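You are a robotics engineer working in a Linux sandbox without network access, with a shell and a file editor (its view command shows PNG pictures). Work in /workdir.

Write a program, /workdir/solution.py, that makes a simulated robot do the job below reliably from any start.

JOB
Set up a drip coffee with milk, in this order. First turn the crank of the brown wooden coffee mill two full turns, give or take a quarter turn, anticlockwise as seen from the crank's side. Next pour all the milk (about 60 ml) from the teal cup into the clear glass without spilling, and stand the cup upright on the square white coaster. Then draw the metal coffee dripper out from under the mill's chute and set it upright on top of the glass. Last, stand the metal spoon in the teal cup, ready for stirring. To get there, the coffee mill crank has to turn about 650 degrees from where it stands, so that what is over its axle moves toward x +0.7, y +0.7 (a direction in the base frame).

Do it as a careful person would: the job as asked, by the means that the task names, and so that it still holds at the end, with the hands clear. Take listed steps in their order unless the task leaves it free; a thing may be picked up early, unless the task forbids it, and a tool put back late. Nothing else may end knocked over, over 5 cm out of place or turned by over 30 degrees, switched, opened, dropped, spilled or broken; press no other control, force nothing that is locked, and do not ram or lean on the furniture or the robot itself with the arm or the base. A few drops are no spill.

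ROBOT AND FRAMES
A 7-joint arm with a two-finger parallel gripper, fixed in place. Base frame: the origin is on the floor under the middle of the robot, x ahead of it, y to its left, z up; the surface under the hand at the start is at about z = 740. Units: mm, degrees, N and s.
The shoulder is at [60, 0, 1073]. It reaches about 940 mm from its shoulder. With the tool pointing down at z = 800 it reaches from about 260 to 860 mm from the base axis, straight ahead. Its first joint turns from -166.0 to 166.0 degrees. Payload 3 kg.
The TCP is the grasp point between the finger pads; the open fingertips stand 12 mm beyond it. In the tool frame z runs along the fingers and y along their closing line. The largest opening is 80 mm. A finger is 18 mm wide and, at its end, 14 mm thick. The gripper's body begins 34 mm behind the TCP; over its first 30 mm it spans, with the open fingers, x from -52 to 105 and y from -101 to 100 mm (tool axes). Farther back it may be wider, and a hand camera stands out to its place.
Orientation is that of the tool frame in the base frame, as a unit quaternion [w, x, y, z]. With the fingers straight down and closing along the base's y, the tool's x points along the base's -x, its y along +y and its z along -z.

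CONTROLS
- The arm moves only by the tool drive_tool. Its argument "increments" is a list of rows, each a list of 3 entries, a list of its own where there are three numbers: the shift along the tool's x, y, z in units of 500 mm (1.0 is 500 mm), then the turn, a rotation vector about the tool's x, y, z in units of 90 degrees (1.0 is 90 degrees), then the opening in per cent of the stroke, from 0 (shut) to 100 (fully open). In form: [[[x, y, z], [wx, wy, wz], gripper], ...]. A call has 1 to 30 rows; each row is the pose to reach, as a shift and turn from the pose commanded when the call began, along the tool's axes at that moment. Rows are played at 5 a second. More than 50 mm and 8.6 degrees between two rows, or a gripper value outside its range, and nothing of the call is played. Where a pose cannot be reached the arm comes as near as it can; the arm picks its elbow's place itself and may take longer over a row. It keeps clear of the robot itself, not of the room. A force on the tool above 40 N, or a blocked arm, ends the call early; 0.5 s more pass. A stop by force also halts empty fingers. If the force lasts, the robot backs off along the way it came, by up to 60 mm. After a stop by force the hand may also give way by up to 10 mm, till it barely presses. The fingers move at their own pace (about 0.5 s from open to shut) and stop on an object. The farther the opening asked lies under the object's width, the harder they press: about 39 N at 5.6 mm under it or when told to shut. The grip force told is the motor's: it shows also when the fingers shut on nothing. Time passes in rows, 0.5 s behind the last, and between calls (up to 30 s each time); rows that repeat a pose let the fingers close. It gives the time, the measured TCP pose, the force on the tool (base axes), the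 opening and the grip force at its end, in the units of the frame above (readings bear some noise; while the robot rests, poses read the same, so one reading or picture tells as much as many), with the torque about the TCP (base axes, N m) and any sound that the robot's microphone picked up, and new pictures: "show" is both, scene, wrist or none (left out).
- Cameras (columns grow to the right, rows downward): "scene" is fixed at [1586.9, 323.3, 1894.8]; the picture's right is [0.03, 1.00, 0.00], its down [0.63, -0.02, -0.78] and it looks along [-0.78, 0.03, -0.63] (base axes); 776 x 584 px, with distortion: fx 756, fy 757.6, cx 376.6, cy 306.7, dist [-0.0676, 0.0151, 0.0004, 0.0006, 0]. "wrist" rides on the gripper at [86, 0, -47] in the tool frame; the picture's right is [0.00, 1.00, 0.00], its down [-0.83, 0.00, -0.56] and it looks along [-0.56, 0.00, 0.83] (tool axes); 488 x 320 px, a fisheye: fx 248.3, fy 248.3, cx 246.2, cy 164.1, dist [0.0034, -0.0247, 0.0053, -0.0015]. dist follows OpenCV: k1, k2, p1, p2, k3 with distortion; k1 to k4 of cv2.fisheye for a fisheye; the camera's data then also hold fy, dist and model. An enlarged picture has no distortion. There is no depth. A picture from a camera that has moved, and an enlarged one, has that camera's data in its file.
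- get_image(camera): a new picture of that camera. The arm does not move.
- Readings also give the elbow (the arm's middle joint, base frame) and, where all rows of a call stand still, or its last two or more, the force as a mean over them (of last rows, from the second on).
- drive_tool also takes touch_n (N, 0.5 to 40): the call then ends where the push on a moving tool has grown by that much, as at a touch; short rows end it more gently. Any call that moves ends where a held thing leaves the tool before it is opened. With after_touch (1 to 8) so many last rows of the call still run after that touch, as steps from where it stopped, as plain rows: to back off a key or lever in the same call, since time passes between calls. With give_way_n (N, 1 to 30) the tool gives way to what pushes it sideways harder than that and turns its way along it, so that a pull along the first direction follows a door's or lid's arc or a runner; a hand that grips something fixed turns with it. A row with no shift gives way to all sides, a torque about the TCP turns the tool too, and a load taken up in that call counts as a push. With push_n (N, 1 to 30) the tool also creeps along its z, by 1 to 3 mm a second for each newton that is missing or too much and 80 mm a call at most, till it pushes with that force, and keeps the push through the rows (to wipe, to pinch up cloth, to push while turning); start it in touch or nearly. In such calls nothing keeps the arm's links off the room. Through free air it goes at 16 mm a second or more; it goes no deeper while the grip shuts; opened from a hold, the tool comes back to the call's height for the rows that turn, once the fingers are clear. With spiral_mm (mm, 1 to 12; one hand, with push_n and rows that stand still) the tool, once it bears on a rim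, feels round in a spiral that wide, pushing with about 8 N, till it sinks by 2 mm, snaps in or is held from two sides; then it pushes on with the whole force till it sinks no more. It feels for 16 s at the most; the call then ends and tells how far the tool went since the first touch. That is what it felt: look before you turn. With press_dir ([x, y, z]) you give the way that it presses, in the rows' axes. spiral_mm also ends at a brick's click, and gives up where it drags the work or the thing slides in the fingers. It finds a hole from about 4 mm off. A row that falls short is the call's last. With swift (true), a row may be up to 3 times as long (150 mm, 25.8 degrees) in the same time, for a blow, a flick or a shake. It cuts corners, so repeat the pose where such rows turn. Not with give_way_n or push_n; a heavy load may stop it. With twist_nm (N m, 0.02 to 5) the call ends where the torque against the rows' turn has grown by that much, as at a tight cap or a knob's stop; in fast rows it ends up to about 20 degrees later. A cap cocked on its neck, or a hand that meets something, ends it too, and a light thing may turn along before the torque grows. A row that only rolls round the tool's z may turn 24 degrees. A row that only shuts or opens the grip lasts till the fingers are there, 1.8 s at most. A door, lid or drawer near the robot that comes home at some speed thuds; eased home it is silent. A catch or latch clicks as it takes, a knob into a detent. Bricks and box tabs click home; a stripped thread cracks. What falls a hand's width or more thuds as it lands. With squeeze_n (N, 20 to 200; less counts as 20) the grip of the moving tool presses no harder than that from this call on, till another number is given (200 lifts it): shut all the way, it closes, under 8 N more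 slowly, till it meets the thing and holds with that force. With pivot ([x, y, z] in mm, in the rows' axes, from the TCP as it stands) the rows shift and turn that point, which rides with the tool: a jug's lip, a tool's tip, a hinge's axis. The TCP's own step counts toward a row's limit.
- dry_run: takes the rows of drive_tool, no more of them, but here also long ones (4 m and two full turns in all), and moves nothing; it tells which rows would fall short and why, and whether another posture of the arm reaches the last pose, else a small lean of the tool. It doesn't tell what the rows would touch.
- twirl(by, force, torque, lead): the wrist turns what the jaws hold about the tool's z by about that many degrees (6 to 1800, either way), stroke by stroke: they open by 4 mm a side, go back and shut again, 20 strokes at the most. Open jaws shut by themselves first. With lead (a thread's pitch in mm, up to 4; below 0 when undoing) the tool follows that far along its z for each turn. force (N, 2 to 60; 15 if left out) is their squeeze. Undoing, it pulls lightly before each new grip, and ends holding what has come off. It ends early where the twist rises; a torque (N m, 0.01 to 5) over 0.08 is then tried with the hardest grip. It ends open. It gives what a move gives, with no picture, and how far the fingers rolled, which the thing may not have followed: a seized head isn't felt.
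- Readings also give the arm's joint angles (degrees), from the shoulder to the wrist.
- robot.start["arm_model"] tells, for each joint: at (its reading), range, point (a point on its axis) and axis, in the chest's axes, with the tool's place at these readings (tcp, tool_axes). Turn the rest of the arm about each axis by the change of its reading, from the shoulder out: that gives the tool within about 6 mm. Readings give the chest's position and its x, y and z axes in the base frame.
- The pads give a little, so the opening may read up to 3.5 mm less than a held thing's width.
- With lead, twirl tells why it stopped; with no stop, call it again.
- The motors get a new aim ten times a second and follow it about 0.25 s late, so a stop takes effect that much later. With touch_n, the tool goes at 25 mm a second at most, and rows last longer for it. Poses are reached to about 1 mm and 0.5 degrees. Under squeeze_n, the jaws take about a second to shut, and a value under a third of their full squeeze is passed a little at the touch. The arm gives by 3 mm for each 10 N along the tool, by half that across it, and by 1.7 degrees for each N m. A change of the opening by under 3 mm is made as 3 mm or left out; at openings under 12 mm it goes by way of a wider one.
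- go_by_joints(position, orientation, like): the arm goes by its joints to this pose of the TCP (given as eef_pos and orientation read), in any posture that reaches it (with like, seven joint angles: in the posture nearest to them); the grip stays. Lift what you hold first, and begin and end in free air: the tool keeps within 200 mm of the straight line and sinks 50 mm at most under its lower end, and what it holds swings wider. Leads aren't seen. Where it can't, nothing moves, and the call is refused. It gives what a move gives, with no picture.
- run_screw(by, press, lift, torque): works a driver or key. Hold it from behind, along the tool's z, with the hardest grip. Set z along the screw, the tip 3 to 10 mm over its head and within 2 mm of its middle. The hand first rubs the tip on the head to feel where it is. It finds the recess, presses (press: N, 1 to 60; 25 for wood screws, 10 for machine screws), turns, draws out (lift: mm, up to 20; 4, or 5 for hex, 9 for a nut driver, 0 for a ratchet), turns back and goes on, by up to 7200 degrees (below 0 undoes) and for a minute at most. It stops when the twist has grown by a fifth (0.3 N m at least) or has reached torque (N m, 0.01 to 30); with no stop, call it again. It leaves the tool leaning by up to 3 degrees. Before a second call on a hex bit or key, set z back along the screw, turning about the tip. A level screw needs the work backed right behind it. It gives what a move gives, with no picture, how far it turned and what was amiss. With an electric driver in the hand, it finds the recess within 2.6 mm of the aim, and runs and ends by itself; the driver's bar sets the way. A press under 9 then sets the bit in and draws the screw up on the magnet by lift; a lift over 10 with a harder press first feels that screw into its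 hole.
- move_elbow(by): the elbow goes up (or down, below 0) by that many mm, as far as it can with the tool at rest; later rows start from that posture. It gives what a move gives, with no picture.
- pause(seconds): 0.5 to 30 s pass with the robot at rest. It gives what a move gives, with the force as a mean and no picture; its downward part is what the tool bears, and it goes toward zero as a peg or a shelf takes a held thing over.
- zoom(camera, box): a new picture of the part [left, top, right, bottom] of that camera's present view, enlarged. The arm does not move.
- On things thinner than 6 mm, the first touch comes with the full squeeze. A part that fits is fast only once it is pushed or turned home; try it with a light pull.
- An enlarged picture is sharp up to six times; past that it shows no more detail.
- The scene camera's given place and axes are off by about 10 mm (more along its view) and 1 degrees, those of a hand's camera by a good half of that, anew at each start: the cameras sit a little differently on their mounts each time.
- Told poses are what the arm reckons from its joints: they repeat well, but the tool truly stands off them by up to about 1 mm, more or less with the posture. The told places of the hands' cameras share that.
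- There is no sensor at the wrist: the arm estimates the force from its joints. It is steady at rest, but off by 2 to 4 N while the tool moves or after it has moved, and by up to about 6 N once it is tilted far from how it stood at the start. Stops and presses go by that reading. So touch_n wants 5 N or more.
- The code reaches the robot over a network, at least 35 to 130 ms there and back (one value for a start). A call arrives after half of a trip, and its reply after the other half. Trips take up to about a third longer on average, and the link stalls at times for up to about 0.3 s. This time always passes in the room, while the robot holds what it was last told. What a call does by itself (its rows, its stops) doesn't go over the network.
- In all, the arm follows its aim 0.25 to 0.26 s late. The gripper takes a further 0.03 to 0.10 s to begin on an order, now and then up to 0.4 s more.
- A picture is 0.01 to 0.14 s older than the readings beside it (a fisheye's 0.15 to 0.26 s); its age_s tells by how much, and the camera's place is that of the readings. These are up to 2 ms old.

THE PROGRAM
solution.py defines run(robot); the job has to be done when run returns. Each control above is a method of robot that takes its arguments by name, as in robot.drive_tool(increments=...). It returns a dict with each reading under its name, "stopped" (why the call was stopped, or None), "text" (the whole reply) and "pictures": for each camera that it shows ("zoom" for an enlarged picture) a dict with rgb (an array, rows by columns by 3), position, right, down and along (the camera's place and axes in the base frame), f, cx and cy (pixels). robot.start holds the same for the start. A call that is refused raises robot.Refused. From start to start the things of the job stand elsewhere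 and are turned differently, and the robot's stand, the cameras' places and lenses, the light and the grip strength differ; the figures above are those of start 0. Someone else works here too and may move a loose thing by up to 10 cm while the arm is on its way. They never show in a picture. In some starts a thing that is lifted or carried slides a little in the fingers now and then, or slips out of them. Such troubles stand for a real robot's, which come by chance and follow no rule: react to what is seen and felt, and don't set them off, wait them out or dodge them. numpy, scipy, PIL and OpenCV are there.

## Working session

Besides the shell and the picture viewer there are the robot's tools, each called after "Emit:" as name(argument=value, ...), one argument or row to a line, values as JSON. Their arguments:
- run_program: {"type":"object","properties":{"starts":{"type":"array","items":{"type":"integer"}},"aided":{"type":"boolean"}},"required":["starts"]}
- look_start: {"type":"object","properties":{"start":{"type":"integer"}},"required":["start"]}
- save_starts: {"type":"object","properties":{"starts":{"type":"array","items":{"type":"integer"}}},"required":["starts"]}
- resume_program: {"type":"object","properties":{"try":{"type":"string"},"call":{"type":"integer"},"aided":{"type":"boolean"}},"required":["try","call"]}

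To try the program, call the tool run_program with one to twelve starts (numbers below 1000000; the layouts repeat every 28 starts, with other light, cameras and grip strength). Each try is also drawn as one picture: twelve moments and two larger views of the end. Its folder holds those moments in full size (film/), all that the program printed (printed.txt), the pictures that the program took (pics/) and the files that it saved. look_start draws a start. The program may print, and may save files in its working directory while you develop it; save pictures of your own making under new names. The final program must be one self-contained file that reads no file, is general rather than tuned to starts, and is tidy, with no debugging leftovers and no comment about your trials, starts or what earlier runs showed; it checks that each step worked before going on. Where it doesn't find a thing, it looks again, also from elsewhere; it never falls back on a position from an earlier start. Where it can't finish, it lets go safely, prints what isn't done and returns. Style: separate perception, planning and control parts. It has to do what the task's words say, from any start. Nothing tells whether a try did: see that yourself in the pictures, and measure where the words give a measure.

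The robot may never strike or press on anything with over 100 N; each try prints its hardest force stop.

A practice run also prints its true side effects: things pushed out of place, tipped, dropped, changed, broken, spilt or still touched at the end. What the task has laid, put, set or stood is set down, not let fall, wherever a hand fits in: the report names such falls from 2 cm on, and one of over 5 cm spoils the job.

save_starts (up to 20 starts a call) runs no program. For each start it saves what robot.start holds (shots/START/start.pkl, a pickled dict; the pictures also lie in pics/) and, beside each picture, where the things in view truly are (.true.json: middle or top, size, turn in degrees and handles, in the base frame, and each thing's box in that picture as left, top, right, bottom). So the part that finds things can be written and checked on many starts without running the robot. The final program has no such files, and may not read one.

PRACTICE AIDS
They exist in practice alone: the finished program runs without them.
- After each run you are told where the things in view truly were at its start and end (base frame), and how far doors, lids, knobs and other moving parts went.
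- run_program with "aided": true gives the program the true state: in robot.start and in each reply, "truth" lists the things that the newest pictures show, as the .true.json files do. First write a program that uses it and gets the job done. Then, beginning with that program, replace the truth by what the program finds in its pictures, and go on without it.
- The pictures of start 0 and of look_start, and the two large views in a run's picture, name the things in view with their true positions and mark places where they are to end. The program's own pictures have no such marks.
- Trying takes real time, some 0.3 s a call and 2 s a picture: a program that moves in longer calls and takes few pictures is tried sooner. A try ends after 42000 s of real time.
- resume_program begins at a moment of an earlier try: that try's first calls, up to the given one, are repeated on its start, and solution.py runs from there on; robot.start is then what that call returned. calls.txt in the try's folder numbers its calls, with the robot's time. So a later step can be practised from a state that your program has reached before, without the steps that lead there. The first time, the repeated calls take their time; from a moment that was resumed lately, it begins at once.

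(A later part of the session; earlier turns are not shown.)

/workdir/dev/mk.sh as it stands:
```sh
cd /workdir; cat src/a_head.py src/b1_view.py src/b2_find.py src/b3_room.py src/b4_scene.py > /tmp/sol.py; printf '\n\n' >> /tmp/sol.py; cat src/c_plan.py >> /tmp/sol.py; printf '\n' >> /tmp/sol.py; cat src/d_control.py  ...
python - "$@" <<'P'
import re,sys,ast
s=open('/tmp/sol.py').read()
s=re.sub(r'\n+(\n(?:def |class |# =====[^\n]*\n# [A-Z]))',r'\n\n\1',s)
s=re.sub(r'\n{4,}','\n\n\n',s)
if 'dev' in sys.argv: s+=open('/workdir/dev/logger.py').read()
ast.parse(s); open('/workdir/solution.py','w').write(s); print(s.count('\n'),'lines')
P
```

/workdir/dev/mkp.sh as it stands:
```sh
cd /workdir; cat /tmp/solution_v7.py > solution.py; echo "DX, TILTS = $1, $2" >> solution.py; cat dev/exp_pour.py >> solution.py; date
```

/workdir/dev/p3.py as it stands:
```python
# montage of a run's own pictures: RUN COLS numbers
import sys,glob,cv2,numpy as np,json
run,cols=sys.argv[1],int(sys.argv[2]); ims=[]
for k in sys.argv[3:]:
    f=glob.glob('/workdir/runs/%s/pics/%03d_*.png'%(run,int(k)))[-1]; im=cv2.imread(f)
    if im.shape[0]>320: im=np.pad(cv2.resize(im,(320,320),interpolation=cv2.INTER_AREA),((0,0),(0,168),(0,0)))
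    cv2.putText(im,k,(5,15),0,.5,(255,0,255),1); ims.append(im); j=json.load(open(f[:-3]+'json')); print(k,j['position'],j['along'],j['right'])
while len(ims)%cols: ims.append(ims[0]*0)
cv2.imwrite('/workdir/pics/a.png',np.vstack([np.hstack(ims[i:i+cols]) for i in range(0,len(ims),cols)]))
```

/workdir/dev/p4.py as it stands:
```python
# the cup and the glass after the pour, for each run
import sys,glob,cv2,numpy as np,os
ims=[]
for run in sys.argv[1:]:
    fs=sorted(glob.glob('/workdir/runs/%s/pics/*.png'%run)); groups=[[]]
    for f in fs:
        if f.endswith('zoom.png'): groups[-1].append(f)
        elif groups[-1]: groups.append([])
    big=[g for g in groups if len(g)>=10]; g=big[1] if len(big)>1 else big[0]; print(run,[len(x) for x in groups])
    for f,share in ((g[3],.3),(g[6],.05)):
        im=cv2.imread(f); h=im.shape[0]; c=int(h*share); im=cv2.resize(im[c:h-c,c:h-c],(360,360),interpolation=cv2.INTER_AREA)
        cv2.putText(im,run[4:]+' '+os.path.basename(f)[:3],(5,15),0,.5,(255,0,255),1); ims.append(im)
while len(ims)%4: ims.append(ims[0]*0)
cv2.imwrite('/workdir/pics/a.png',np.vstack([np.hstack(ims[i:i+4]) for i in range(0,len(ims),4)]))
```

Emit:
resume_program(
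  try="028_start159",
  call=169,
)

```text
start 159: the program ran to its end; ended at 328 s after 11 calls; force stops 0; side effects: tooth mug is still touched; picture: runs/029_start159/film.png
truly, at the start (base frame, mm): coffee mill crank middle [205.0, 489.0, 897.0], turned to 70.0 degrees (shut 0.0, open 360.0); tooth mug middle [333.0, 247.0, 790.0], turned 130.0 degrees; glass middle [534.0, 342.0, 788.0], turned 20.0 degrees; blank coaster middle [589.0, 165.0, 742.0], turned -55.0 degrees; coffee dripper middle [233.0, 389.0, 782.0], turned -45.0 degrees; spoon middle [375.0, 106.0, 745.0], turned -45.0 degrees; coffee mill hopper middle [244.0, 400.0, 930.0], turned to 0.0 degrees (shut 0.0, open 5.0); coffee mill middle [246.0, 401.0, 822.0], turned -45.0 degrees; sunday lid middle [371.0, 418.0, 764.0], turned to -0.0 degrees (shut 0.0, open 95.0)
truly, at the end (base frame, mm): tooth mug middle [463.0, 386.0, 991.0], turned -52.0 degrees; glass middle [534.0, 342.0, 788.0], turned 20.0 degrees; blank coaster middle [589.0, 165.0, 742.0], turned -55.0 degrees; coffee dripper middle [232.0, 393.0, 782.0], turned -46.0 degrees; spoon middle [375.0, 106.0, 745.0], turned -45.0 degrees; coffee mill hopper middle [243.0, 403.0, 930.0], turned to 0.0 degrees (shut 0.0, open 5.0); lime press ram middle [679.0, 509.0, 974.0], slid to -0.0 (shut 0.0, open 49.0); saturday lid middle [395.0, 442.0, 764.0], turned to -0.0 degrees (shut 0.0, open 95.0); friday lid middle [419.0, 466.0, 764.0], turned to -0.0 degrees (shut 0.0, open 95.0); lime press middle [672.0, 502.0, 883.0], turned 135.0 degrees; sunday lid middle [371.0, 418.0, 764.0], turned to -0.0 degrees (shut 0.0, open 95.0); thursday lid middle [443.0, 490.0, 764.0], turned to -0.0 degrees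 (shut 0.0, open 95.0); coffee mill middle [245.0, 404.0, 822.0], turned -46.0 degrees; lime press lever middle [691.0, 522.0, 1127.0], turned to -0.0 degrees (shut 0.0, open 63.0); wednesday lid middle [467.0, 514.0, 764.0], turned to -0.0 degrees (shut 0.0, open 95.0); vitamin tablet middle [397.0, 440.0, 746.0], turned -135.0 degrees
truly, parts that move: coffee mill crank turns from 0 (shut) to 360 (open) degrees: 70 at the start, 70 to 753.1 on the way, 753.1 at the end; coffee mill hopper turns from 0 (shut) to 5 (open) degrees: 0 at the start, 0 to 0 on the way, 0 at the end; sunday lid turns from 0 (shut) to 95 (open) degrees: -0 at the start, -0 to -0 on the way, -0 at the end; knitting machine needle nine slides from 0 (shut) to 24 (open) mm: -0 at the start, -0 to -0 on the way, -0 at the end; sugar pot lid turns from 0 (shut) to 100 (open) degrees: -0 at the start, -0 to -0 on the way, -0 at the end; knitting machine crank turns from 0 (shut) to 360 (open) degrees: 0 at the start, 0 to 0 on the way, 0 at the end; knitting machine needle ring turns from 0 (shut) to 360 (open) degrees: 0 at the start, 0 to 0 on the way, 0 at the end; salt pot lid turns from 0 (shut) to 100 (open) degrees: -0 at the start, -0 to -0 on the way, -0 at the end
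pitch 52 (-39.15336227420402, 92.0660236008601) lip [521. 339. 872.]
```

```bash
cd /workdir; ls runs/029_start159 runs/029_start159/pics; sh dev/mkp.sh 0 "np.r_[42:106:2]"
```

```text
runs/029_start159:
calls.txt
film
film.png
hand.png
pics
printed.txt
solution.py
table.png

runs/029_start159/pics:
198_wrist.json
198_wrist.png
209_scene.json
209_scene.png
210_zoom.json
210_zoom.png
211_wrist.json
211_wrist.png
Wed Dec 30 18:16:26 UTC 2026
```

View /workdir/runs/029_start159/table.png

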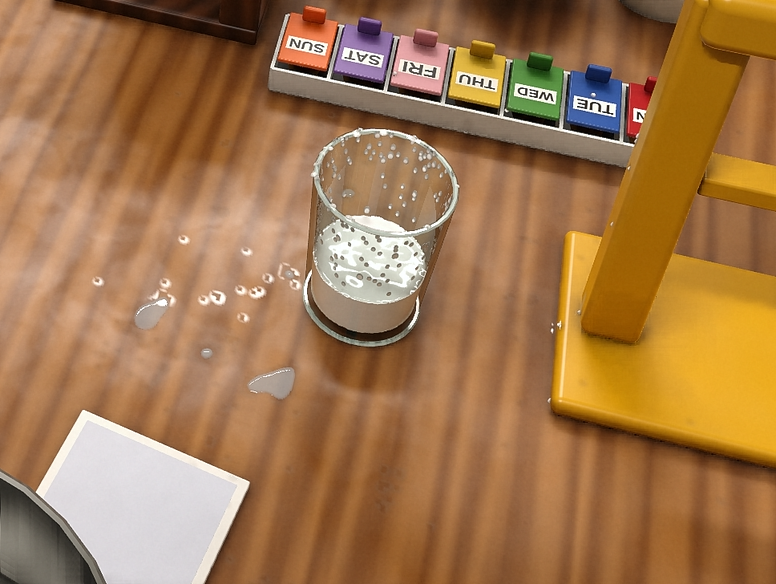

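Emit:
resume_program(
  try="028_start159",
  call=169,
)

```text
start 159: the program ran to its end; ended at 319 s after 9 calls; force stops 0; side effects: tooth mug is still touched; picture: runs/030_start159/film.png
truly, at the start (base frame, mm): coffee mill crank middle [205.0, 489.0, 897.0], turned to 70.0 degrees (shut 0.0, open 360.0); tooth mug middle [333.0, 247.0, 790.0], turned 130.0 degrees; glass middle [534.0, 342.0, 788.0], turned 20.0 degrees; blank coaster middle [589.0, 165.0, 742.0], turned -55.0 degrees; coffee dripper middle [233.0, 389.0, 782.0], turned -45.0 degrees; spoon middle [375.0, 106.0, 745.0], turned -45.0 degrees; coffee mill hopper middle [244.0, 400.0, 930.0], turned to 0.0 degrees (shut 0.0, open 5.0); coffee mill middle [246.0, 401.0, 822.0], turned -45.0 degrees; sunday lid middle [371.0, 418.0, 764.0], turned to -0.0 degrees (shut 0.0, open 95.0)
truly, at the end (base frame, mm): tooth mug middle [463.0, 386.0, 991.0], turned -52.0 degrees; glass middle [534.0, 342.0, 788.0], turned 20.0 degrees; blank coaster middle [589.0, 165.0, 742.0], turned -55.0 degrees; coffee dripper middle [232.0, 393.0, 782.0], turned -46.0 degrees; spoon middle [375.0, 106.0, 745.0], turned -45.0 degrees; coffee mill hopper middle [243.0, 403.0, 930.0], turned to 0.0 degrees (shut 0.0, open 5.0); lime press ram middle [679.0, 509.0, 974.0], slid to -0.0 (shut 0.0, open 49.0); saturday lid middle [395.0, 442.0, 764.0], turned to -0.0 degrees (shut 0.0, open 95.0); friday lid middle [419.0, 466.0, 764.0], turned to -0.0 degrees (shut 0.0, open 95.0); lime press middle [672.0, 502.0, 883.0], turned 135.0 degrees; sunday lid middle [371.0, 418.0, 764.0], turned to -0.0 degrees (shut 0.0, open 95.0); thursday lid middle [443.0, 490.0, 764.0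], turned to -0.0 degrees (shut 0.0, open 95.0); coffee mill middle [245.0, 404.0, 822.0], turned -46.0 degrees; lime press lever middle [691.0, 522.0, 1127.0], turned to -0.0 degrees (shut 0.0, open 63.0); wednesday lid middle [467.0, 514.0, 764.0], turned to -0.0 degrees (shut 0.0, open 95.0); vitamin tablet middle [397.0, 440.0, 746.0], turned -135.0 degrees
truly, parts that move: coffee mill crank turns from 0 (shut) to 360 (open) degrees: 70 at the start, 70 to 70 on the way, 70 at the end; coffee mill hopper turns from 0 (shut) to 5 (open) degrees: 0 at the start, 0 to 0 on the way, 0 at the end; sunday lid turns from 0 (shut) to 95 (open) degrees: -0 at the start, -0 to -0 on the way, -0 at the end; thursday lid turns from 0 (shut) to 95 (open) degrees: -0 at the start, -0 to -0 on the way, -0 at the end; wednesday lid turns from 0 (shut) to 95 (open) degrees: -0 at the start, -0 to -0 on the way, -0 at the end; tuesday lid turns from 0 (shut) to 95 (open) degrees: -0 at the start, -0 to -0 on the way, -0 at the end; monday lid turns from 0 (shut) to 95 (open) degrees: -0 at the start, -0 to -0 on the way, -0 at the end; lime press ram slides from 0 (shut) to 49 (open) mm: -0 at the start, -0 to -0 on the way, -0 at the end
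pitch 52 (-39.26128069114835, 92.0653251104495) lip [521. 338. 872.]
```

```bash
cd /workdir; sh dev/mkp.sh 0 "np.r_[44:106:4]"
```

```text
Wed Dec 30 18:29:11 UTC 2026
```

```bash
cd /workdir; ls runs | tail -4; grep -n "^DX" solution.py runs/03*_start159/solution.py
```

```text
028_start164
028_start166
029_start159
030_start159
solution.py:1778:DX, TILTS = 0, np.r_[44:106:4]
runs/030_start159/solution.py:1778:DX, TILTS = 0, np.r_[42:106:2]
```

View /workdir/runs/030_start159/table.png

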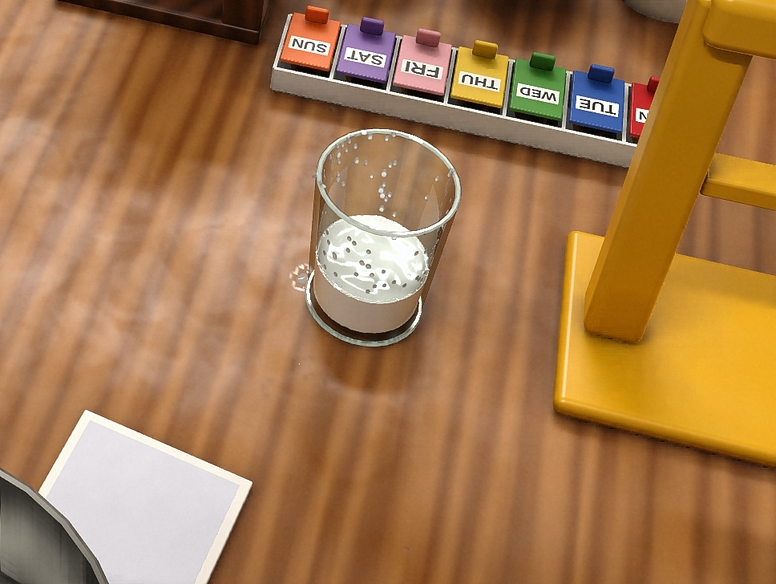

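Emit:
resume_program(
  try="028_start159",
  call=169,
)

```text
start 159: the program ran to its end; ended at 315 s after 8 calls; force stops 0; side effects: tooth mug is still touched; picture: runs/031_start159/film.png
truly, at the start (base frame, mm): coffee mill crank middle [205.0, 489.0, 897.0], turned to 70.0 degrees (shut 0.0, open 360.0); tooth mug middle [333.0, 247.0, 790.0], turned 130.0 degrees; glass middle [534.0, 342.0, 788.0], turned 20.0 degrees; blank coaster middle [589.0, 165.0, 742.0], turned -55.0 degrees; coffee dripper middle [233.0, 389.0, 782.0], turned -45.0 degrees; spoon middle [375.0, 106.0, 745.0], turned -45.0 degrees; coffee mill hopper middle [244.0, 400.0, 930.0], turned to 0.0 degrees (shut 0.0, open 5.0); coffee mill middle [246.0, 401.0, 822.0], turned -45.0 degrees; sunday lid middle [371.0, 418.0, 764.0], turned to -0.0 degrees (shut 0.0, open 95.0)
truly, at the end (base frame, mm): tooth mug middle [462.0, 387.0, 991.0], turned -52.0 degrees; glass middle [534.0, 342.0, 788.0], turned 20.0 degrees; blank coaster middle [589.0, 165.0, 742.0], turned -55.0 degrees; coffee dripper middle [232.0, 393.0, 782.0], turned -46.0 degrees; spoon middle [375.0, 106.0, 745.0], turned -45.0 degrees; coffee mill hopper middle [243.0, 403.0, 930.0], turned to 0.0 degrees (shut 0.0, open 5.0); lime press ram middle [679.0, 509.0, 974.0], slid to -0.0 (shut 0.0, open 49.0); saturday lid middle [395.0, 442.0, 764.0], turned to -0.0 degrees (shut 0.0, open 95.0); friday lid middle [419.0, 466.0, 764.0], turned to -0.0 degrees (shut 0.0, open 95.0); lime press middle [672.0, 502.0, 883.0], turned 135.0 degrees; sunday lid middle [371.0, 418.0, 764.0], turned to -0.0 degrees (shut 0.0, open 95.0); thursday lid middle [443.0, 490.0, 764.0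], turned to -0.0 degrees (shut 0.0, open 95.0); coffee mill middle [245.0, 404.0, 822.0], turned -46.0 degrees; lime press lever middle [691.0, 522.0, 1127.0], turned to -0.0 degrees (shut 0.0, open 63.0); wednesday lid middle [467.0, 514.0, 764.0], turned to -0.0 degrees (shut 0.0, open 95.0); vitamin tablet middle [397.0, 440.0, 746.0], turned -135.0 degrees
truly, parts that move: coffee mill crank turns from 0 (shut) to 360 (open) degrees: 70 at the start, 70 to 70 on the way, 70 at the end; coffee mill hopper turns from 0 (shut) to 5 (open) degrees: 0 at the start, 0 to 0 on the way, 0 at the end; sunday lid turns from 0 (shut) to 95 (open) degrees: -0 at the start, -0 to -0 on the way, -0 at the end; thursday lid turns from 0 (shut) to 95 (open) degrees: -0 at the start, -0 to -0 on the way, -0 at the end; wednesday lid turns from 0 (shut) to 95 (open) degrees: -0 at the start, -0 to -0 on the way, -0 at the end; tuesday lid turns from 0 (shut) to 95 (open) degrees: -0 at the start, -0 to -0 on the way, -0 at the end; monday lid turns from 0 (shut) to 95 (open) degrees: -0 at the start, -0 to -0 on the way, -0 at the end; lime press ram slides from 0 (shut) to 49 (open) mm: -0 at the start, -0 to -0 on the way, -0 at the end
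pitch 52 (-39.26128069114835, 92.0653251104495) lip [521. 338. 872.]
```

View /workdir/runs/031_start159/table.png

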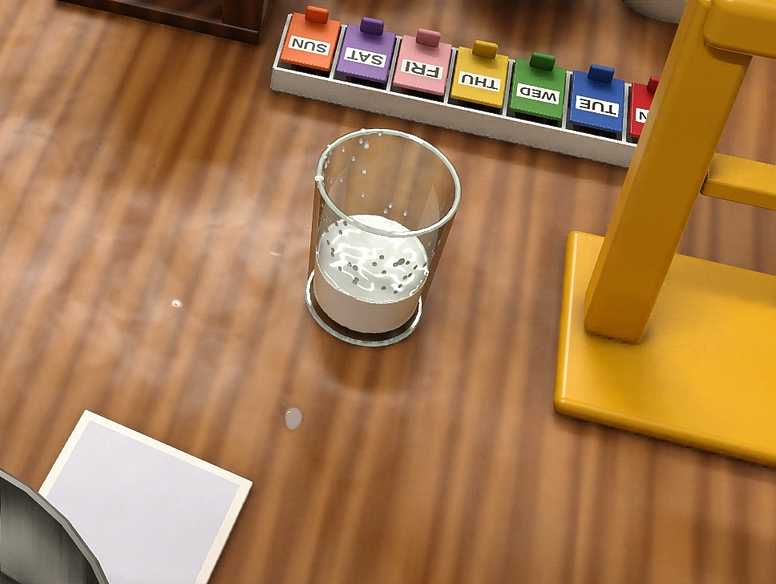

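```bash
cd /workdir; sh dev/mk.sh; cmp solution.py /tmp/solution_v7.py && echo same as tested; md5sum solution.py; grep -nE "open\(|pickle|truth|start [0-9]|trial|debug|TODO" solution.py; awk 'length>121' solution.py | wc -l; for s in 280 309 343 376 408 438 470 503; do echo -n "$s:$((s%28)):$(ls runs | grep -c "start$s$") "; done
```

```text
1777 lines
same as tested
62fbdb991802e35970cfaf8c3416ea05  solution.py
0
280:0:0 309:1:0 343:7:0 376:12:0 408:16:0 438:18:0 470:22:0 503:27:0 
```

Emit:
run_program(
  starts=[280,309,343,376,408,438,470,503],
)

```text
start 280: the program ran to its end; ended at 578 s after 348 calls; force stops 0; side effects: none; picture: runs/032_start280/film.png
truly, at the start (base frame, mm): coffee mill crank middle [240.0, 595.0, 897.0], turned to 70.0 degrees (shut 0.0, open 360.0); tooth mug middle [303.0, 310.0, 790.0], turned 88.0 degrees; glass middle [453.0, 301.0, 788.0], turned 113.0 degrees; blank coaster middle [547.0, 465.0, 742.0], turned -22.0 degrees; coffee dripper middle [269.0, 495.0, 782.0], turned -45.0 degrees; spoon middle [410.0, 212.0, 745.0], turned -45.0 degrees; noodle pot middle [721.0, 99.0, 880.0], turned 45.0 degrees; camping stove knob middle [665.0, -42.0, 776.0], turned to 0.0 degrees (shut 0.0, open 160.0); camping stove middle [753.0, 67.0, 790.0], turned -45.0 degrees
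truly, at the end (base frame, mm): coffee mill crank middle [230.0, 587.0, 918.0], turned to 753.3 degrees (shut 0.0, open 360.0); tooth mug middle [551.0, 465.0, 794.0], turned 91.0 degrees; glass middle [453.0, 301.0, 788.0], turned 113.0 degrees; blank coaster middle [547.0, 465.0, 742.0], turned -22.0 degrees; coffee dripper middle [453.0, 301.0, 865.0], turned -68.0 degrees; spoon middle [568.0, 462.0, 816.0], turned 173.0 degrees; coffee mill hopper middle [279.0, 508.0, 930.0], turned to 0.0 degrees (shut 0.0, open 5.0); lime press lever middle [727.0, 628.0, 1127.0], turned to -0.0 degrees (shut 0.0, open 63.0)
truly, parts that move: coffee mill crank turns from 0 (shut) to 360 (open) degrees: 70 at the start, 69.5 to 753.3 on the way, 753.3 at the end; camping stove knob turns from 0 (shut) to 160 (open) degrees: 0 at the start, 0 to 0 on the way, 0 at the end; coffee mill hopper turns from 0 (shut) to 5 (open) degrees: 0 at the start, 0 to 0 on the way, 0 at the end; lime press lever turns from 0 (shut) to 63 (open) degrees: -0 at the start, -0 to -0 on the way, -0 at the end; lime press ram slides from 0 (shut) to 49 (open) mm: -0 at the start, -0 to -0 on the way, -0 at the end; sunday lid turns from 0 (shut) to 95 (open) degrees: -0 at the start, -0 to -0 on the way, -0 at the end; saturday lid turns from 0 (shut) to 95 (open) degrees: -0 at the start, -0 to -0 on the way, -0 at the end; knitting machine needle five slides from 0 (shut) to 24 (open) mm: -0 at the start, -0 to -0 on the way, -0 at the end
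The drip coffee is set up

start 309: the program ran to its end; ended at 608 s after 372 calls; force stops 0; side effects: none; picture: runs/032_start309/film.png
truly, at the start (base frame, mm): coffee mill crank middle [489.0, -205.0, 897.0], turned to 70.0 degrees (shut 0.0, open 360.0); tooth mug middle [235.0, -513.0, 790.0], turned -168.0 degrees; glass middle [280.0, -315.0, 788.0], turned 145.0 degrees; blank coaster middle [379.0, -530.0, 742.0], turned -80.0 degrees; coffee dripper middle [389.0, -233.0, 782.0], turned -135.0 degrees; spoon middle [106.0, -375.0, 745.0], turned -135.0 degrees; noodle pot middle [-7.0, -686.0, 880.0], turned -45.0 degrees; lime press lever middle [522.0, -691.0, 1127.0], turned to -0.0 degrees (shut 0.0, open 63.0); lime press ram middle [509.0, -679.0, 974.0], slid to -0.0 (shut 0.0, open 49.0); coffee mill hopper middle [400.0, -244.0, 930.0], turned to 0.0 degrees (shut 0.0, open 5.0); lime press middle [502.0, -672.0, 883.0], turned 45.0 degrees; camping stove middle [-39.0, -718.0, 790.0], turned -135.0 degrees; sunday lid middle [418.0, -371.0, 764.0], turned to -0.0 degrees (shut 0.0, open 95.0); saturday lid middle [442.0, -395.0, 764.0], turned to -0.0 degrees (shut 0.0, open 95.0); coffee mill middle [401.0, -246.0, 822.0], turned -135.0 degrees; vitamin tablet middle [416.0, -373.0, 746.0], turned 135.0 degrees
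truly, at the end (base frame, mm): coffee mill crank middle [482.0, -194.0, 917.0], turned to 755.7 degrees (shut 0.0, open 360.0); tooth mug middle [381.0, -530.0, 794.0], turned -141.0 degrees; glass middle [280.0, -315.0, 788.0], turned 145.0 degrees; blank coaster middle [379.0, -530.0, 742.0], turned -80.0 degrees; coffee dripper middle [280.0, -316.0, 865.0], turned 75.0 degrees; spoon middle [398.0, -526.0, 816.0], turned -164.0 degrees; coffee mill hopper middle [403.0, -243.0, 930.0], turned to 0.0 degrees (shut 0.0, open 5.0); coffee mill middle [405.0, -245.0, 822.0], turned -136.0 degrees; lime press lever middle [522.0, -691.0, 1127.0], turned to -0.0 degrees (shut 0.0, open 63.0)
truly, parts that move: coffee mill crank turns from 0 (shut) to 360 (open) degrees: 70 at the start, 70 to 755.7 on the way, 755.7 at the end; lime press lever turns from 0 (shut) to 63 (open) degrees: -0 at the start, -0 to -0 on the way, -0 at the end; lime press ram slides from 0 (shut) to 49 (open) mm: -0 at the start, -0 to -0 on the way, -0 at the end; coffee mill hopper turns from 0 (shut) to 5 (open) degrees: 0 at the start, 0 to 0 on the way, 0 at the end; sunday lid turns from 0 (shut) to 95 (open) degrees: -0 at the start, -0 to -0 on the way, -0 at the end; saturday lid turns from 0 (shut) to 95 (open) degrees: -0 at the start, -0 to -0 on the way, -0 at the end; knitting machine crank turns from 0 (shut) to 360 (open) degrees: 0 at the start, 0 to 0 on the way, 0 at the end; knitting machine needle ring turns from 0 (shut) to 360 (open) degrees: 0 at the start, 0 to 0 on the way, 0 at the end
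While trying to stand the spoon in the cup: the cup is not where it was
While trying to stand the spoon in the cup: the cup is not where it was
The drip coffee is set up

start 343: the program ran to its end; ended at 622 s after 354 calls; force stops 0; side effects: none; picture: runs/032_start343/film.png
truly, at the start (base frame, mm): coffee mill crank middle [169.0, 595.0, 897.0], turned to 70.0 degrees (shut 0.0, open 360.0); tooth mug middle [466.0, 303.0, 790.0], turned 133.0 degrees; glass middle [283.0, 378.0, 788.0], turned -72.0 degrees; blank coaster middle [566.0, 421.0, 742.0], turned -30.0 degrees; coffee dripper middle [198.0, 495.0, 782.0], turned -45.0 degrees; spoon middle [339.0, 212.0, 745.0], turned -45.0 degrees; knitting machine crank middle [-83.0, 652.0, 918.0], turned to 0.0 degrees (shut 0.0, open 360.0); knitting machine needle three middle [8.0, 696.0, 915.0], slid to -0.0 (shut 0.0, open 24.0); knitting machine needle two middle [-9.0, 702.0, 915.0], slid to -0.0 (shut 0.0, open 24.0); knitting machine needle four middle [26.0, 695.0, 915.0], slid to -0.0 (shut 0.0, open 24.0); knitting machine needle one middle [-23.0, 713.0, 915.0], slid to -0.0 (shut 0.0, open 24.0); knitting machine needle five middle [43.0, 699.0, 915.0], slid to -0.0 (shut 0.0, open 24.0); knitting machine needle twenty-two middle [-33.0, 727.0, 915.0], slid to -0.0 (shut 0.0, open 24.0); knitting machine needle six middle [58.0, 707.0, 915.0], slid to -0.0 (shut 0.0, open 24.0); coffee mill hopper middle [209.0, 506.0, 930.0], turned to 0.0 degrees (shut 0.0, open 5.0); knitting machine needle twenty-one middle [-39.0, 743.0, 915.0], slid to -0.0 (shut 0.0, open 24.0)
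truly, at the end (base frame, mm): coffee mill crank middle [158.0, 586.0, 918.0], turned to 752.0 degrees (shut 0.0, open 360.0); tooth mug middle [565.0, 421.0, 794.0], turned -68.0 degrees; glass middle [283.0, 378.0, 788.0], turned -72.0 degrees; blank coaster middle [566.0, 421.0, 742.0], turned -30.0 degrees; coffee dripper middle [284.0, 378.0, 865.0], turned 148.0 degrees; spoon middle [551.0, 430.0, 816.0], turned -38.0 degrees; coffee mill hopper middle [208.0, 508.0, 930.0], turned to 0.0 degrees (shut 0.0, open 5.0); coffee mill middle [210.0, 510.0, 822.0], turned -46.0 degrees; lime press lever middle [656.0, 628.0, 1127.0], turned to -0.0 degrees (shut 0.0, open 63.0)
truly, parts that move: coffee mill crank turns from 0 (shut) to 360 (open) degrees: 70 at the start, 70 to 752 on the way, 752 at the end; knitting machine crank turns from 0 (shut) to 360 (open) degrees: 0 at the start, 0 to 0 on the way, 0 at the end; knitting machine needle three slides from 0 (shut) to 24 (open) mm: -0 at the start, -0 to -0 on the way, -0 at the end; knitting machine needle two slides from 0 (shut) to 24 (open) mm: -0 at the start, -0 to -0 on the way, -0 at the end; knitting machine needle four slides from 0 (shut) to 24 (open) mm: -0 at the start, -0 to -0 on the way, -0 at the end; knitting machine needle one slides from 0 (shut) to 24 (open) mm: -0 at the start, -0 to -0 on the way, -0 at the end; knitting machine needle five slides from 0 (shut) to 24 (open) mm: -0 at the start, -0 to -0 on the way, -0 at the end; knitting machine needle twenty-two slides from 0 (shut) to 24 (open) mm: -0 at the start, -0 to -0 on the way, -0 at the end
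The drip coffee is set up

start 376: the program ran to its end; ended at 611 s after 379 calls; force stops 0; side effects: none; picture: runs/032_start376/film.png
truly, at the start (base frame, mm): coffee mill crank middle [240.0, 524.0, 897.0], turned to 70.0 degrees (shut 0.0, open 360.0); tooth mug middle [481.0, 188.0, 790.0], turned -117.0 degrees; glass middle [410.0, 313.0, 788.0], turned 153.0 degrees; blank coaster middle [653.0, 241.0, 742.0], turned 33.0 degrees; coffee dripper middle [269.0, 424.0, 782.0], turned -45.0 degrees; spoon middle [410.0, 142.0, 745.0], turned -45.0 degrees; noodle pot middle [721.0, 29.0, 880.0], turned 45.0 degrees; camping stove middle [753.0, -3.0, 790.0], turned -45.0 degrees; camping stove knob middle [665.0, -113.0, 776.0], turned to 0.0 degrees (shut 0.0, open 160.0); camping stove can cover middle [833.0, -91.0, 820.0], turned to -0.0 degrees (shut 0.0, open 110.0)
truly, at the end (base frame, mm): coffee mill crank middle [229.0, 516.0, 918.0], turned to 754.2 degrees (shut 0.0, open 360.0); tooth mug middle [649.0, 242.0, 794.0], turned -69.0 degrees; glass middle [410.0, 313.0, 788.0], turned 153.0 degrees; blank coaster middle [653.0, 241.0, 742.0], turned 33.0 degrees; coffee dripper middle [411.0, 314.0, 865.0], turned -82.0 degrees; spoon middle [635.0, 251.0, 816.0], turned -28.0 degrees; coffee mill hopper middle [279.0, 437.0, 930.0], turned to 0.0 degrees (shut 0.0, open 5.0); lime press lever middle [727.0, 557.0, 1127.0], turned to -0.0 degrees (shut 0.0, open 63.0); coffee mill middle [281.0, 439.0, 822.0], turned -46.0 degrees; lime press ram middle [714.0, 545.0, 974.0], slid to -0.0 (shut 0.0, open 49.0)
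truly, parts that move: coffee mill crank turns from 0 (shut) to 360 (open) degrees: 70 at the start, 69.8 to 754.2 on the way, 754.2 at the end; camping stove knob turns from 0 (shut) to 160 (open) degrees: 0 at the start, 0 to 0 on the way, 0 at the end; camping stove can cover turns from 0 (shut) to 110 (open) degrees: -0 at the start, -0 to -0 on the way, -0 at the end; coffee mill hopper turns from 0 (shut) to 5 (open) degrees: 0 at the start, 0 to 0 on the way, 0 at the end; sugar pot lid turns from 0 (shut) to 100 (open) degrees: -0 at the start, -0 to -0 on the way, -0 at the end; sunday lid turns from 0 (shut) to 95 (open) degrees: -0 at the start, -0 to -0 on the way, -0 at the end; saturday lid turns from 0 (shut) to 95 (open) degrees: -0 at the start, -0 to -0 on the way, -0 at the end; friday lid turns from 0 (shut) to 95 (open) degrees: -0 at the start, -0 to -0 on the way, -0 at the end
The drip coffee is set up

start 408: the program ran to its end; ended at 686 s after 382 calls; force stops 0; side effects: none; picture: runs/032_start408/film.png
truly, at the start (base frame, mm): coffee mill crank middle [381.0, 524.0, 897.0], turned to 70.0 degrees (shut 0.0, open 360.0); tooth mug middle [753.0, 226.0, 790.0], turned -116.0 degrees; glass middle [553.0, 292.0, 788.0], turned 158.0 degrees; blank coaster middle [722.0, 390.0, 742.0], turned 176.0 degrees; coffee dripper middle [410.0, 424.0, 782.0], turned -45.0 degrees; spoon middle [551.0, 142.0, 745.0], turned -45.0 degrees; knitting machine crank middle [129.0, 582.0, 918.0], turned to 0.0 degrees (shut 0.0, open 360.0); knitting machine needle three middle [220.0, 625.0, 915.0], slid to -0.0 (shut 0.0, open 24.0); knitting machine needle two middle [203.0, 632.0, 915.0], slid to -0.0 (shut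 0.0, open 24.0); knitting machine needle four middle [238.0, 624.0, 915.0], slid to -0.0 (shut 0.0, open 24.0); knitting machine needle one middle [189.0, 642.0, 915.0], slid to -0.0 (shut 0.0, open 24.0); knitting machine needle five middle [255.0, 628.0, 915.0], slid to -0.0 (shut 0.0, open 24.0); knitting machine needle twenty-two middle [179.0, 656.0, 915.0], slid to -0.0 (shut 0.0, open 24.0); knitting machine needle six middle [270.0, 636.0, 915.0], slid to -0.0 (shut 0.0, open 24.0); knitting machine needle twenty-one middle [172.0, 673.0, 915.0], slid to -0.0 (shut 0.0, open 24.0); knitting machine needle seven middle [283.0, 649.0, 915.0], slid to -0.0 (shut 0.0, open 24.0)
truly, at the end (base frame, mm): coffee mill crank middle [370.0, 516.0, 918.0], turned to 754.0 degrees (shut 0.0, open 360.0); tooth mug middle [723.0, 393.0, 794.0], turned -109.0 degrees; glass middle [553.0, 292.0, 788.0], turned 158.0 degrees; blank coaster middle [722.0, 390.0, 742.0], turned 176.0 degrees; coffee dripper middle [552.0, 291.0, 865.0], turned -56.0 degrees; spoon middle [718.0, 409.0, 816.0], turned -72.0 degrees; coffee mill hopper middle [420.0, 437.0, 930.0], turned to 0.0 degrees (shut 0.0, open 5.0); lime press lever middle [868.0, 557.0, 1127.0], turned to -0.0 degrees (shut 0.0, open 63.0); coffee mill middle [422.0, 439.0, 822.0], turned -46.0 degrees; lime press ram middle [855.0, 545.0, 974.0], slid to -0.0 (shut 0.0, open 49.0)
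truly, parts that move: coffee mill crank turns from 0 (shut) to 360 (open) degrees: 70 at the start, 70 to 754 on the way, 754 at the end; knitting machine crank turns from 0 (shut) to 360 (open) degrees: 0 at the start, 0 to 0 on the way, 0 at the end; knitting machine needle three slides from 0 (shut) to 24 (open) mm: -0 at the start, -0 to -0 on the way, -0 at the end; knitting machine needle two slides from 0 (shut) to 24 (open) mm: -0 at the start, -0 to -0 on the way, -0 at the end; knitting machine needle four slides from 0 (shut) to 24 (open) mm: -0 at the start, -0 to -0 on the way, -0 at the end; knitting machine needle one slides from 0 (shut) to 24 (open) mm: -0 at the start, -0 to -0 on the way, -0 at the end; knitting machine needle five slides from 0 (shut) to 24 (open) mm: -0 at the start, -0 to -0 on the way, -0 at the end; knitting machine needle twenty-two slides from 0 (shut) to 24 (open) mm: -0 at the start, -0 to -0 on the way, -0 at the end
The drip coffee is set up

start 438: the program ran to its end; ended at 726 s after 443 calls; force stops 0; side effects: none; picture: runs/032_start438/film.png
truly, at the start (base frame, mm): coffee mill crank middle [311.0, 454.0, 897.0], turned to 70.0 degrees (shut 0.0, open 360.0); tooth mug middle [609.0, 310.0, 790.0], turned -158.0 degrees; glass middle [483.0, 244.0, 788.0], turned -4.0 degrees; blank coaster middle [734.0, 173.0, 742.0], turned 53.0 degrees; coffee dripper middle [339.0, 354.0, 782.0], turned -45.0 degrees; spoon middle [481.0, 71.0, 745.0], turned -45.0 degrees; coffee mill hopper middle [350.0, 364.0, 930.0], turned to 0.0 degrees (shut 0.0, open 5.0)
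truly, at the end (base frame, mm): coffee mill crank middle [301.0, 446.0, 917.0], turned to 755.4 degrees (shut 0.0, open 360.0); tooth mug middle [736.0, 173.0, 794.0], turned 178.0 degrees; glass middle [483.0, 244.0, 788.0], turned -4.0 degrees; blank coaster middle [734.0, 173.0, 742.0], turned 53.0 degrees; coffee dripper middle [483.0, 244.0, 865.0], turned -93.0 degrees; spoon middle [743.0, 189.0, 816.0], turned -119.0 degrees; coffee mill hopper middle [349.0, 367.0, 930.0], turned to 0.0 degrees (shut 0.0, open 5.0); lime press lever middle [797.0, 487.0, 1127.0], turned to -0.0 degrees (shut 0.0, open 63.0); coffee mill middle [351.0, 369.0, 822.0], turned -46.0 degrees; lime press ram middle [785.0, 474.0, 974.0], slid to -0.0 (shut 0.0, open 49.0)
truly, parts that move: coffee mill crank turns from 0 (shut) to 360 (open) degrees: 70 at the start, 70 to 755.4 on the way, 755.4 at the end; coffee mill hopper turns from 0 (shut) to 5 (open) degrees: 0 at the start, 0 to 0 on the way, 0 at the end; sugar pot lid turns from 0 (shut) to 100 (open) degrees: -0 at the start, -0 to -0 on the way, -0 at the end; sunday lid turns from 0 (shut) to 95 (open) degrees: -0 at the start, -0 to -0 on the way, -0 at the end; saturday lid turns from 0 (shut) to 95 (open) degrees: -0 at the start, -0 to -0 on the way, -0 at the end; friday lid turns from 0 (shut) to 95 (open) degrees: -0 at the start, -0 to -0 on the way, -0 at the end; lime press lever turns from 0 (shut) to 63 (open) degrees: -0 at the start, -0 to -0 on the way, -0 at the end; knitting machine needle six slides from 0 (shut) to 24 (open) mm: -0 at the start, -0 to -0 on the way, -0 at the end
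While trying to set the dripper on the glass: the dripper has slid in the fingers
While trying to stand the spoon in the cup: the spoon has been moved
The drip coffee is set up

start 470: the program ran to its end; ended at 649 s after 403 calls; force stops 0; side effects: none; picture: runs/032_start470/film.png
truly, at the start (base frame, mm): coffee mill crank middle [311.0, 524.0, 897.0], turned to 70.0 degrees (shut 0.0, open 360.0); tooth mug middle [617.0, 210.0, 790.0], turned -109.0 degrees; glass middle [507.0, 255.0, 788.0], turned -158.0 degrees; blank coaster middle [678.0, 363.0, 742.0], turned 25.0 degrees; coffee dripper middle [339.0, 424.0, 782.0], turned -45.0 degrees; spoon middle [481.0, 142.0, 745.0], turned -45.0 degrees; coffee mill hopper middle [350.0, 435.0, 930.0], turned to 0.0 degrees (shut 0.0, open 5.0); coffee mill middle [352.0, 437.0, 822.0], turned -45.0 degrees
truly, at the end (base frame, mm): coffee mill crank middle [299.0, 516.0, 918.0], turned to 752.1 degrees (shut 0.0, open 360.0); tooth mug middle [676.0, 366.0, 794.0], turned -44.0 degrees; glass middle [507.0, 255.0, 788.0], turned -158.0 degrees; blank coaster middle [678.0, 363.0, 742.0], turned 25.0 degrees; coffee dripper middle [508.0, 255.0, 865.0], turned -42.0 degrees; spoon middle [671.0, 382.0, 816.0], turned -74.0 degrees; coffee mill hopper middle [349.0, 438.0, 930.0], turned to 0.0 degrees (shut 0.0, open 5.0); lime press lever middle [797.0, 557.0, 1127.0], turned to -0.0 degrees (shut 0.0, open 63.0); lime press ram middle [785.0, 545.0, 974.0], slid to -0.0 (shut 0.0, open 49.0)
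truly, parts that move: coffee mill crank turns from 0 (shut) to 360 (open) degrees: 70 at the start, 70 to 752.1 on the way, 752.1 at the end; coffee mill hopper turns from 0 (shut) to 5 (open) degrees: 0 at the start, 0 to 0 on the way, 0 at the end; knitting machine needle five slides from 0 (shut) to 24 (open) mm: -0 at the start, -0 to -0 on the way, -0 at the end; sugar pot lid turns from 0 (shut) to 100 (open) degrees: -0 at the start, -0 to -0 on the way, -0 at the end; knitting machine needle nine slides from 0 (shut) to 24 (open) mm: -0 at the start, -0 to -0 on the way, -0 at the end; knitting machine crank turns from 0 (shut) to 360 (open) degrees: 0 at the start, 0 to 0 on the way, 0 at the end; knitting machine needle ten slides from 0 (shut) to 24 (open) mm: -0 at the start, -0 to -0 on the way, -0 at the end; sunday lid turns from 0 (shut) to 95 (open) degrees: -0 at the start, -0 to -0 on the way, -0 at the end
While trying to stand the spoon in the cup: the spoon has been moved
The drip coffee is set up

start 503: the program ran to its end; ended at 635 s after 387 calls; force stops 0; side effects: none; picture: runs/032_start503/film.png
truly, at the start (base frame, mm): coffee mill crank middle [240.0, 454.0, 897.0], turned to 70.0 degrees (shut 0.0, open 360.0); tooth mug middle [545.0, 134.0, 790.0], turned 161.0 degrees; glass middle [410.0, 188.0, 788.0], turned 90.0 degrees; blank coaster middle [509.0, 321.0, 742.0], turned -109.0 degrees; coffee dripper middle [269.0, 354.0, 782.0], turned -45.0 degrees; spoon middle [410.0, 71.0, 745.0], turned -45.0 degrees; coffee mill hopper middle [279.0, 364.0, 930.0], turned to 0.0 degrees (shut 0.0, open 5.0); coffee mill middle [281.0, 366.0, 822.0], turned -45.0 degrees; sugar pot lid middle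 [310.0, 497.0, 807.0], turned to -0.0 degrees (shut 0.0, open 100.0); knitting machine needle six middle [129.0, 566.0, 915.0], slid to -0.0 (shut 0.0, open 24.0); knitting machine needle five middle [114.0, 557.0, 915.0], slid to -0.0 (shut 0.0, open 24.0); knitting machine needle eight middle [150.0, 594.0, 915.0], slid to -0.0 (shut 0.0, open 24.0); sunday lid middle [406.0, 383.0, 764.0], turned to -0.0 degrees (shut 0.0, open 95.0); knitting machine needle nine middle [154.0, 611.0, 915.0], slid to -0.0 (shut 0.0, open 24.0); saturday lid middle [430.0, 407.0, 764.0], turned to -0.0 degrees (shut 0.0, open 95.0); salt pot lid middle [380.0, 567.0, 807.0], turned to -0.0 degrees (shut 0.0, open 100.0)
truly, at the end (base frame, mm): coffee mill crank middle [229.0, 447.0, 917.0], turned to 755.1 degrees (shut 0.0, open 360.0); tooth mug middle [506.0, 323.0, 794.0], turned -18.0 degrees; glass middle [410.0, 188.0, 788.0], turned 89.0 degrees; blank coaster middle [509.0, 321.0, 742.0], turned -109.0 degrees; coffee dripper middle [411.0, 188.0, 865.0], turned -128.0 degrees; spoon middle [492.0, 333.0, 816.0], turned -39.0 degrees; coffee mill hopper middle [278.0, 367.0, 930.0], turned to 0.0 degrees (shut 0.0, open 5.0); lime press lever middle [727.0, 486.0, 1127.0], turned to -0.0 degrees (shut 0.0, open 63.0); coffee mill middle [280.0, 369.0, 822.0], turned -46.0 degrees
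truly, parts that move: coffee mill crank turns from 0 (shut) to 360 (open) degrees: 70 at the start, 70 to 755.1 on the way, 755.1 at the end; coffee mill hopper turns from 0 (shut) to 5 (open) degrees: 0 at the start, 0 to 0 on the way, 0 at the end; sugar pot lid turns from 0 (shut) to 100 (open) degrees: -0 at the start, -0 to -0 on the way, -0 at the end; knitting machine needle six slides from 0 (shut) to 24 (open) mm: -0 at the start, -0 to -0 on the way, -0 at the end; knitting machine needle five slides from 0 (shut) to 24 (open) mm: -0 at the start, -0 to -0 on the way, -0 at the end; knitting machine needle eight slides from 0 (shut) to 24 (open) mm: -0 at the start, -0 to -0 on the way, -0 at the end; sunday lid turns from 0 (shut) to 95 (open) degrees: -0 at the start, -0 to -0 on the way, -0 at the end; knitting machine needle nine slides from 0 (shut) to 24 (open) mm: -0 at the start, -0 to -0 on the way, -0 at the end
The drip coffee is set up
```

```bash
cd /workdir; md5sum solution.py runs/032_start*/solution.py | cut -c1-32 | sort | uniq -c; sed -i 's/(g\[6\],.05)/(g[len(g)-4],.05)/' dev/p4.py; python dev/p4.py $(ls runs | grep ^032); cp pics/a.png pics/a1.png; python dev/p3.py 032_start309 3 $(ls runs/032_start309/pics | grep png | cut -c1-3 | tail -18 | head -15)
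```

```text
      9 62fbdb991802e35970cfaf8c3416ea05
032_start280 [4, 10, 1, 1, 10, 4, 6, 1, 4]
032_start309 [4, 10, 1, 10, 4, 6, 1, 1, 4]
032_start343 [4, 10, 1, 1, 10, 4, 6, 4]
032_start376 [4, 10, 1, 10, 4, 6, 4, 1, 4]
032_start408 [4, 10, 1, 10, 4, 6, 4, 1, 4]
032_start438 [4, 10, 1, 10, 6, 4, 6, 4, 4, 1, 4]
032_start470 [4, 10, 1, 10, 4, 6, 4, 4, 1, 4]
032_start503 [4, 10, 1, 10, 4, 6, 4, 4]
348 [81.6, -401.6, 875.0] [0.3798, 0.3773, -0.8447] [-0.7037, 0.7105, 0.001]
352 [81.6, -399.8, 840.8] [0.3795, 0.3772, -0.8448] [-0.7038, 0.7104, 0.0011]
358 [80.7, -399.7, 830.3] [0.3795, 0.3776, -0.8446] [-0.7042, 0.71, 0.0009]
362 [337.7, -467.1, 1039.1] [0.5115, 0.1491, -0.8462] [-0.2791, 0.9603, 0.0005]
364 [337.7, -467.1, 1039.0] [0.5115, 0.1491, -0.8462] [-0.2791, 0.9603, 0.0005]
368 [338.2, -466.9, 1169.5] [0.5116, 0.149, -0.8462] [-0.2789, 0.9603, 0.0005]
370 [338.3, -466.9, 1169.5] [0.5116, 0.149, -0.8462] [-0.2789, 0.9603, 0.0005]
375 [341.0, -465.6, 1044.5] [0.4606, 0.1321, -0.8778] [-0.2782, 0.9605, -0.0014]
377 [341.0, -465.6, 1044.5] [0.4606, 0.1321, -0.8778] [-0.2782, 0.9605, -0.0014]
380 [341.1, -465.2, 1174.3] [0.4607, 0.1322, -0.8777] [-0.2782, 0.9605, -0.0013]
382 [341.1, -465.2, 1174.3] [0.4607, 0.1322, -0.8777] [-0.2782, 0.9605, -0.0013]
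387 [342.8, -464.7, 1047.0] [0.4307, 0.1232, -0.894] [-0.278, 0.9605, -0.0016]
389 [342.8, -464.7, 1047.0] [0.4307, 0.1232, -0.894] [-0.278, 0.9605, -0.0016]
395 [322.9, -547.5, 808.5] [0.9345, 0.268, 0.2343] [-0.2759, 0.9612, 0.001]
401 [361.2, -357.4, 1204.4] [0.0452, -0.4398, -0.8969] [0.9945, 0.1045, -0.0012]
```

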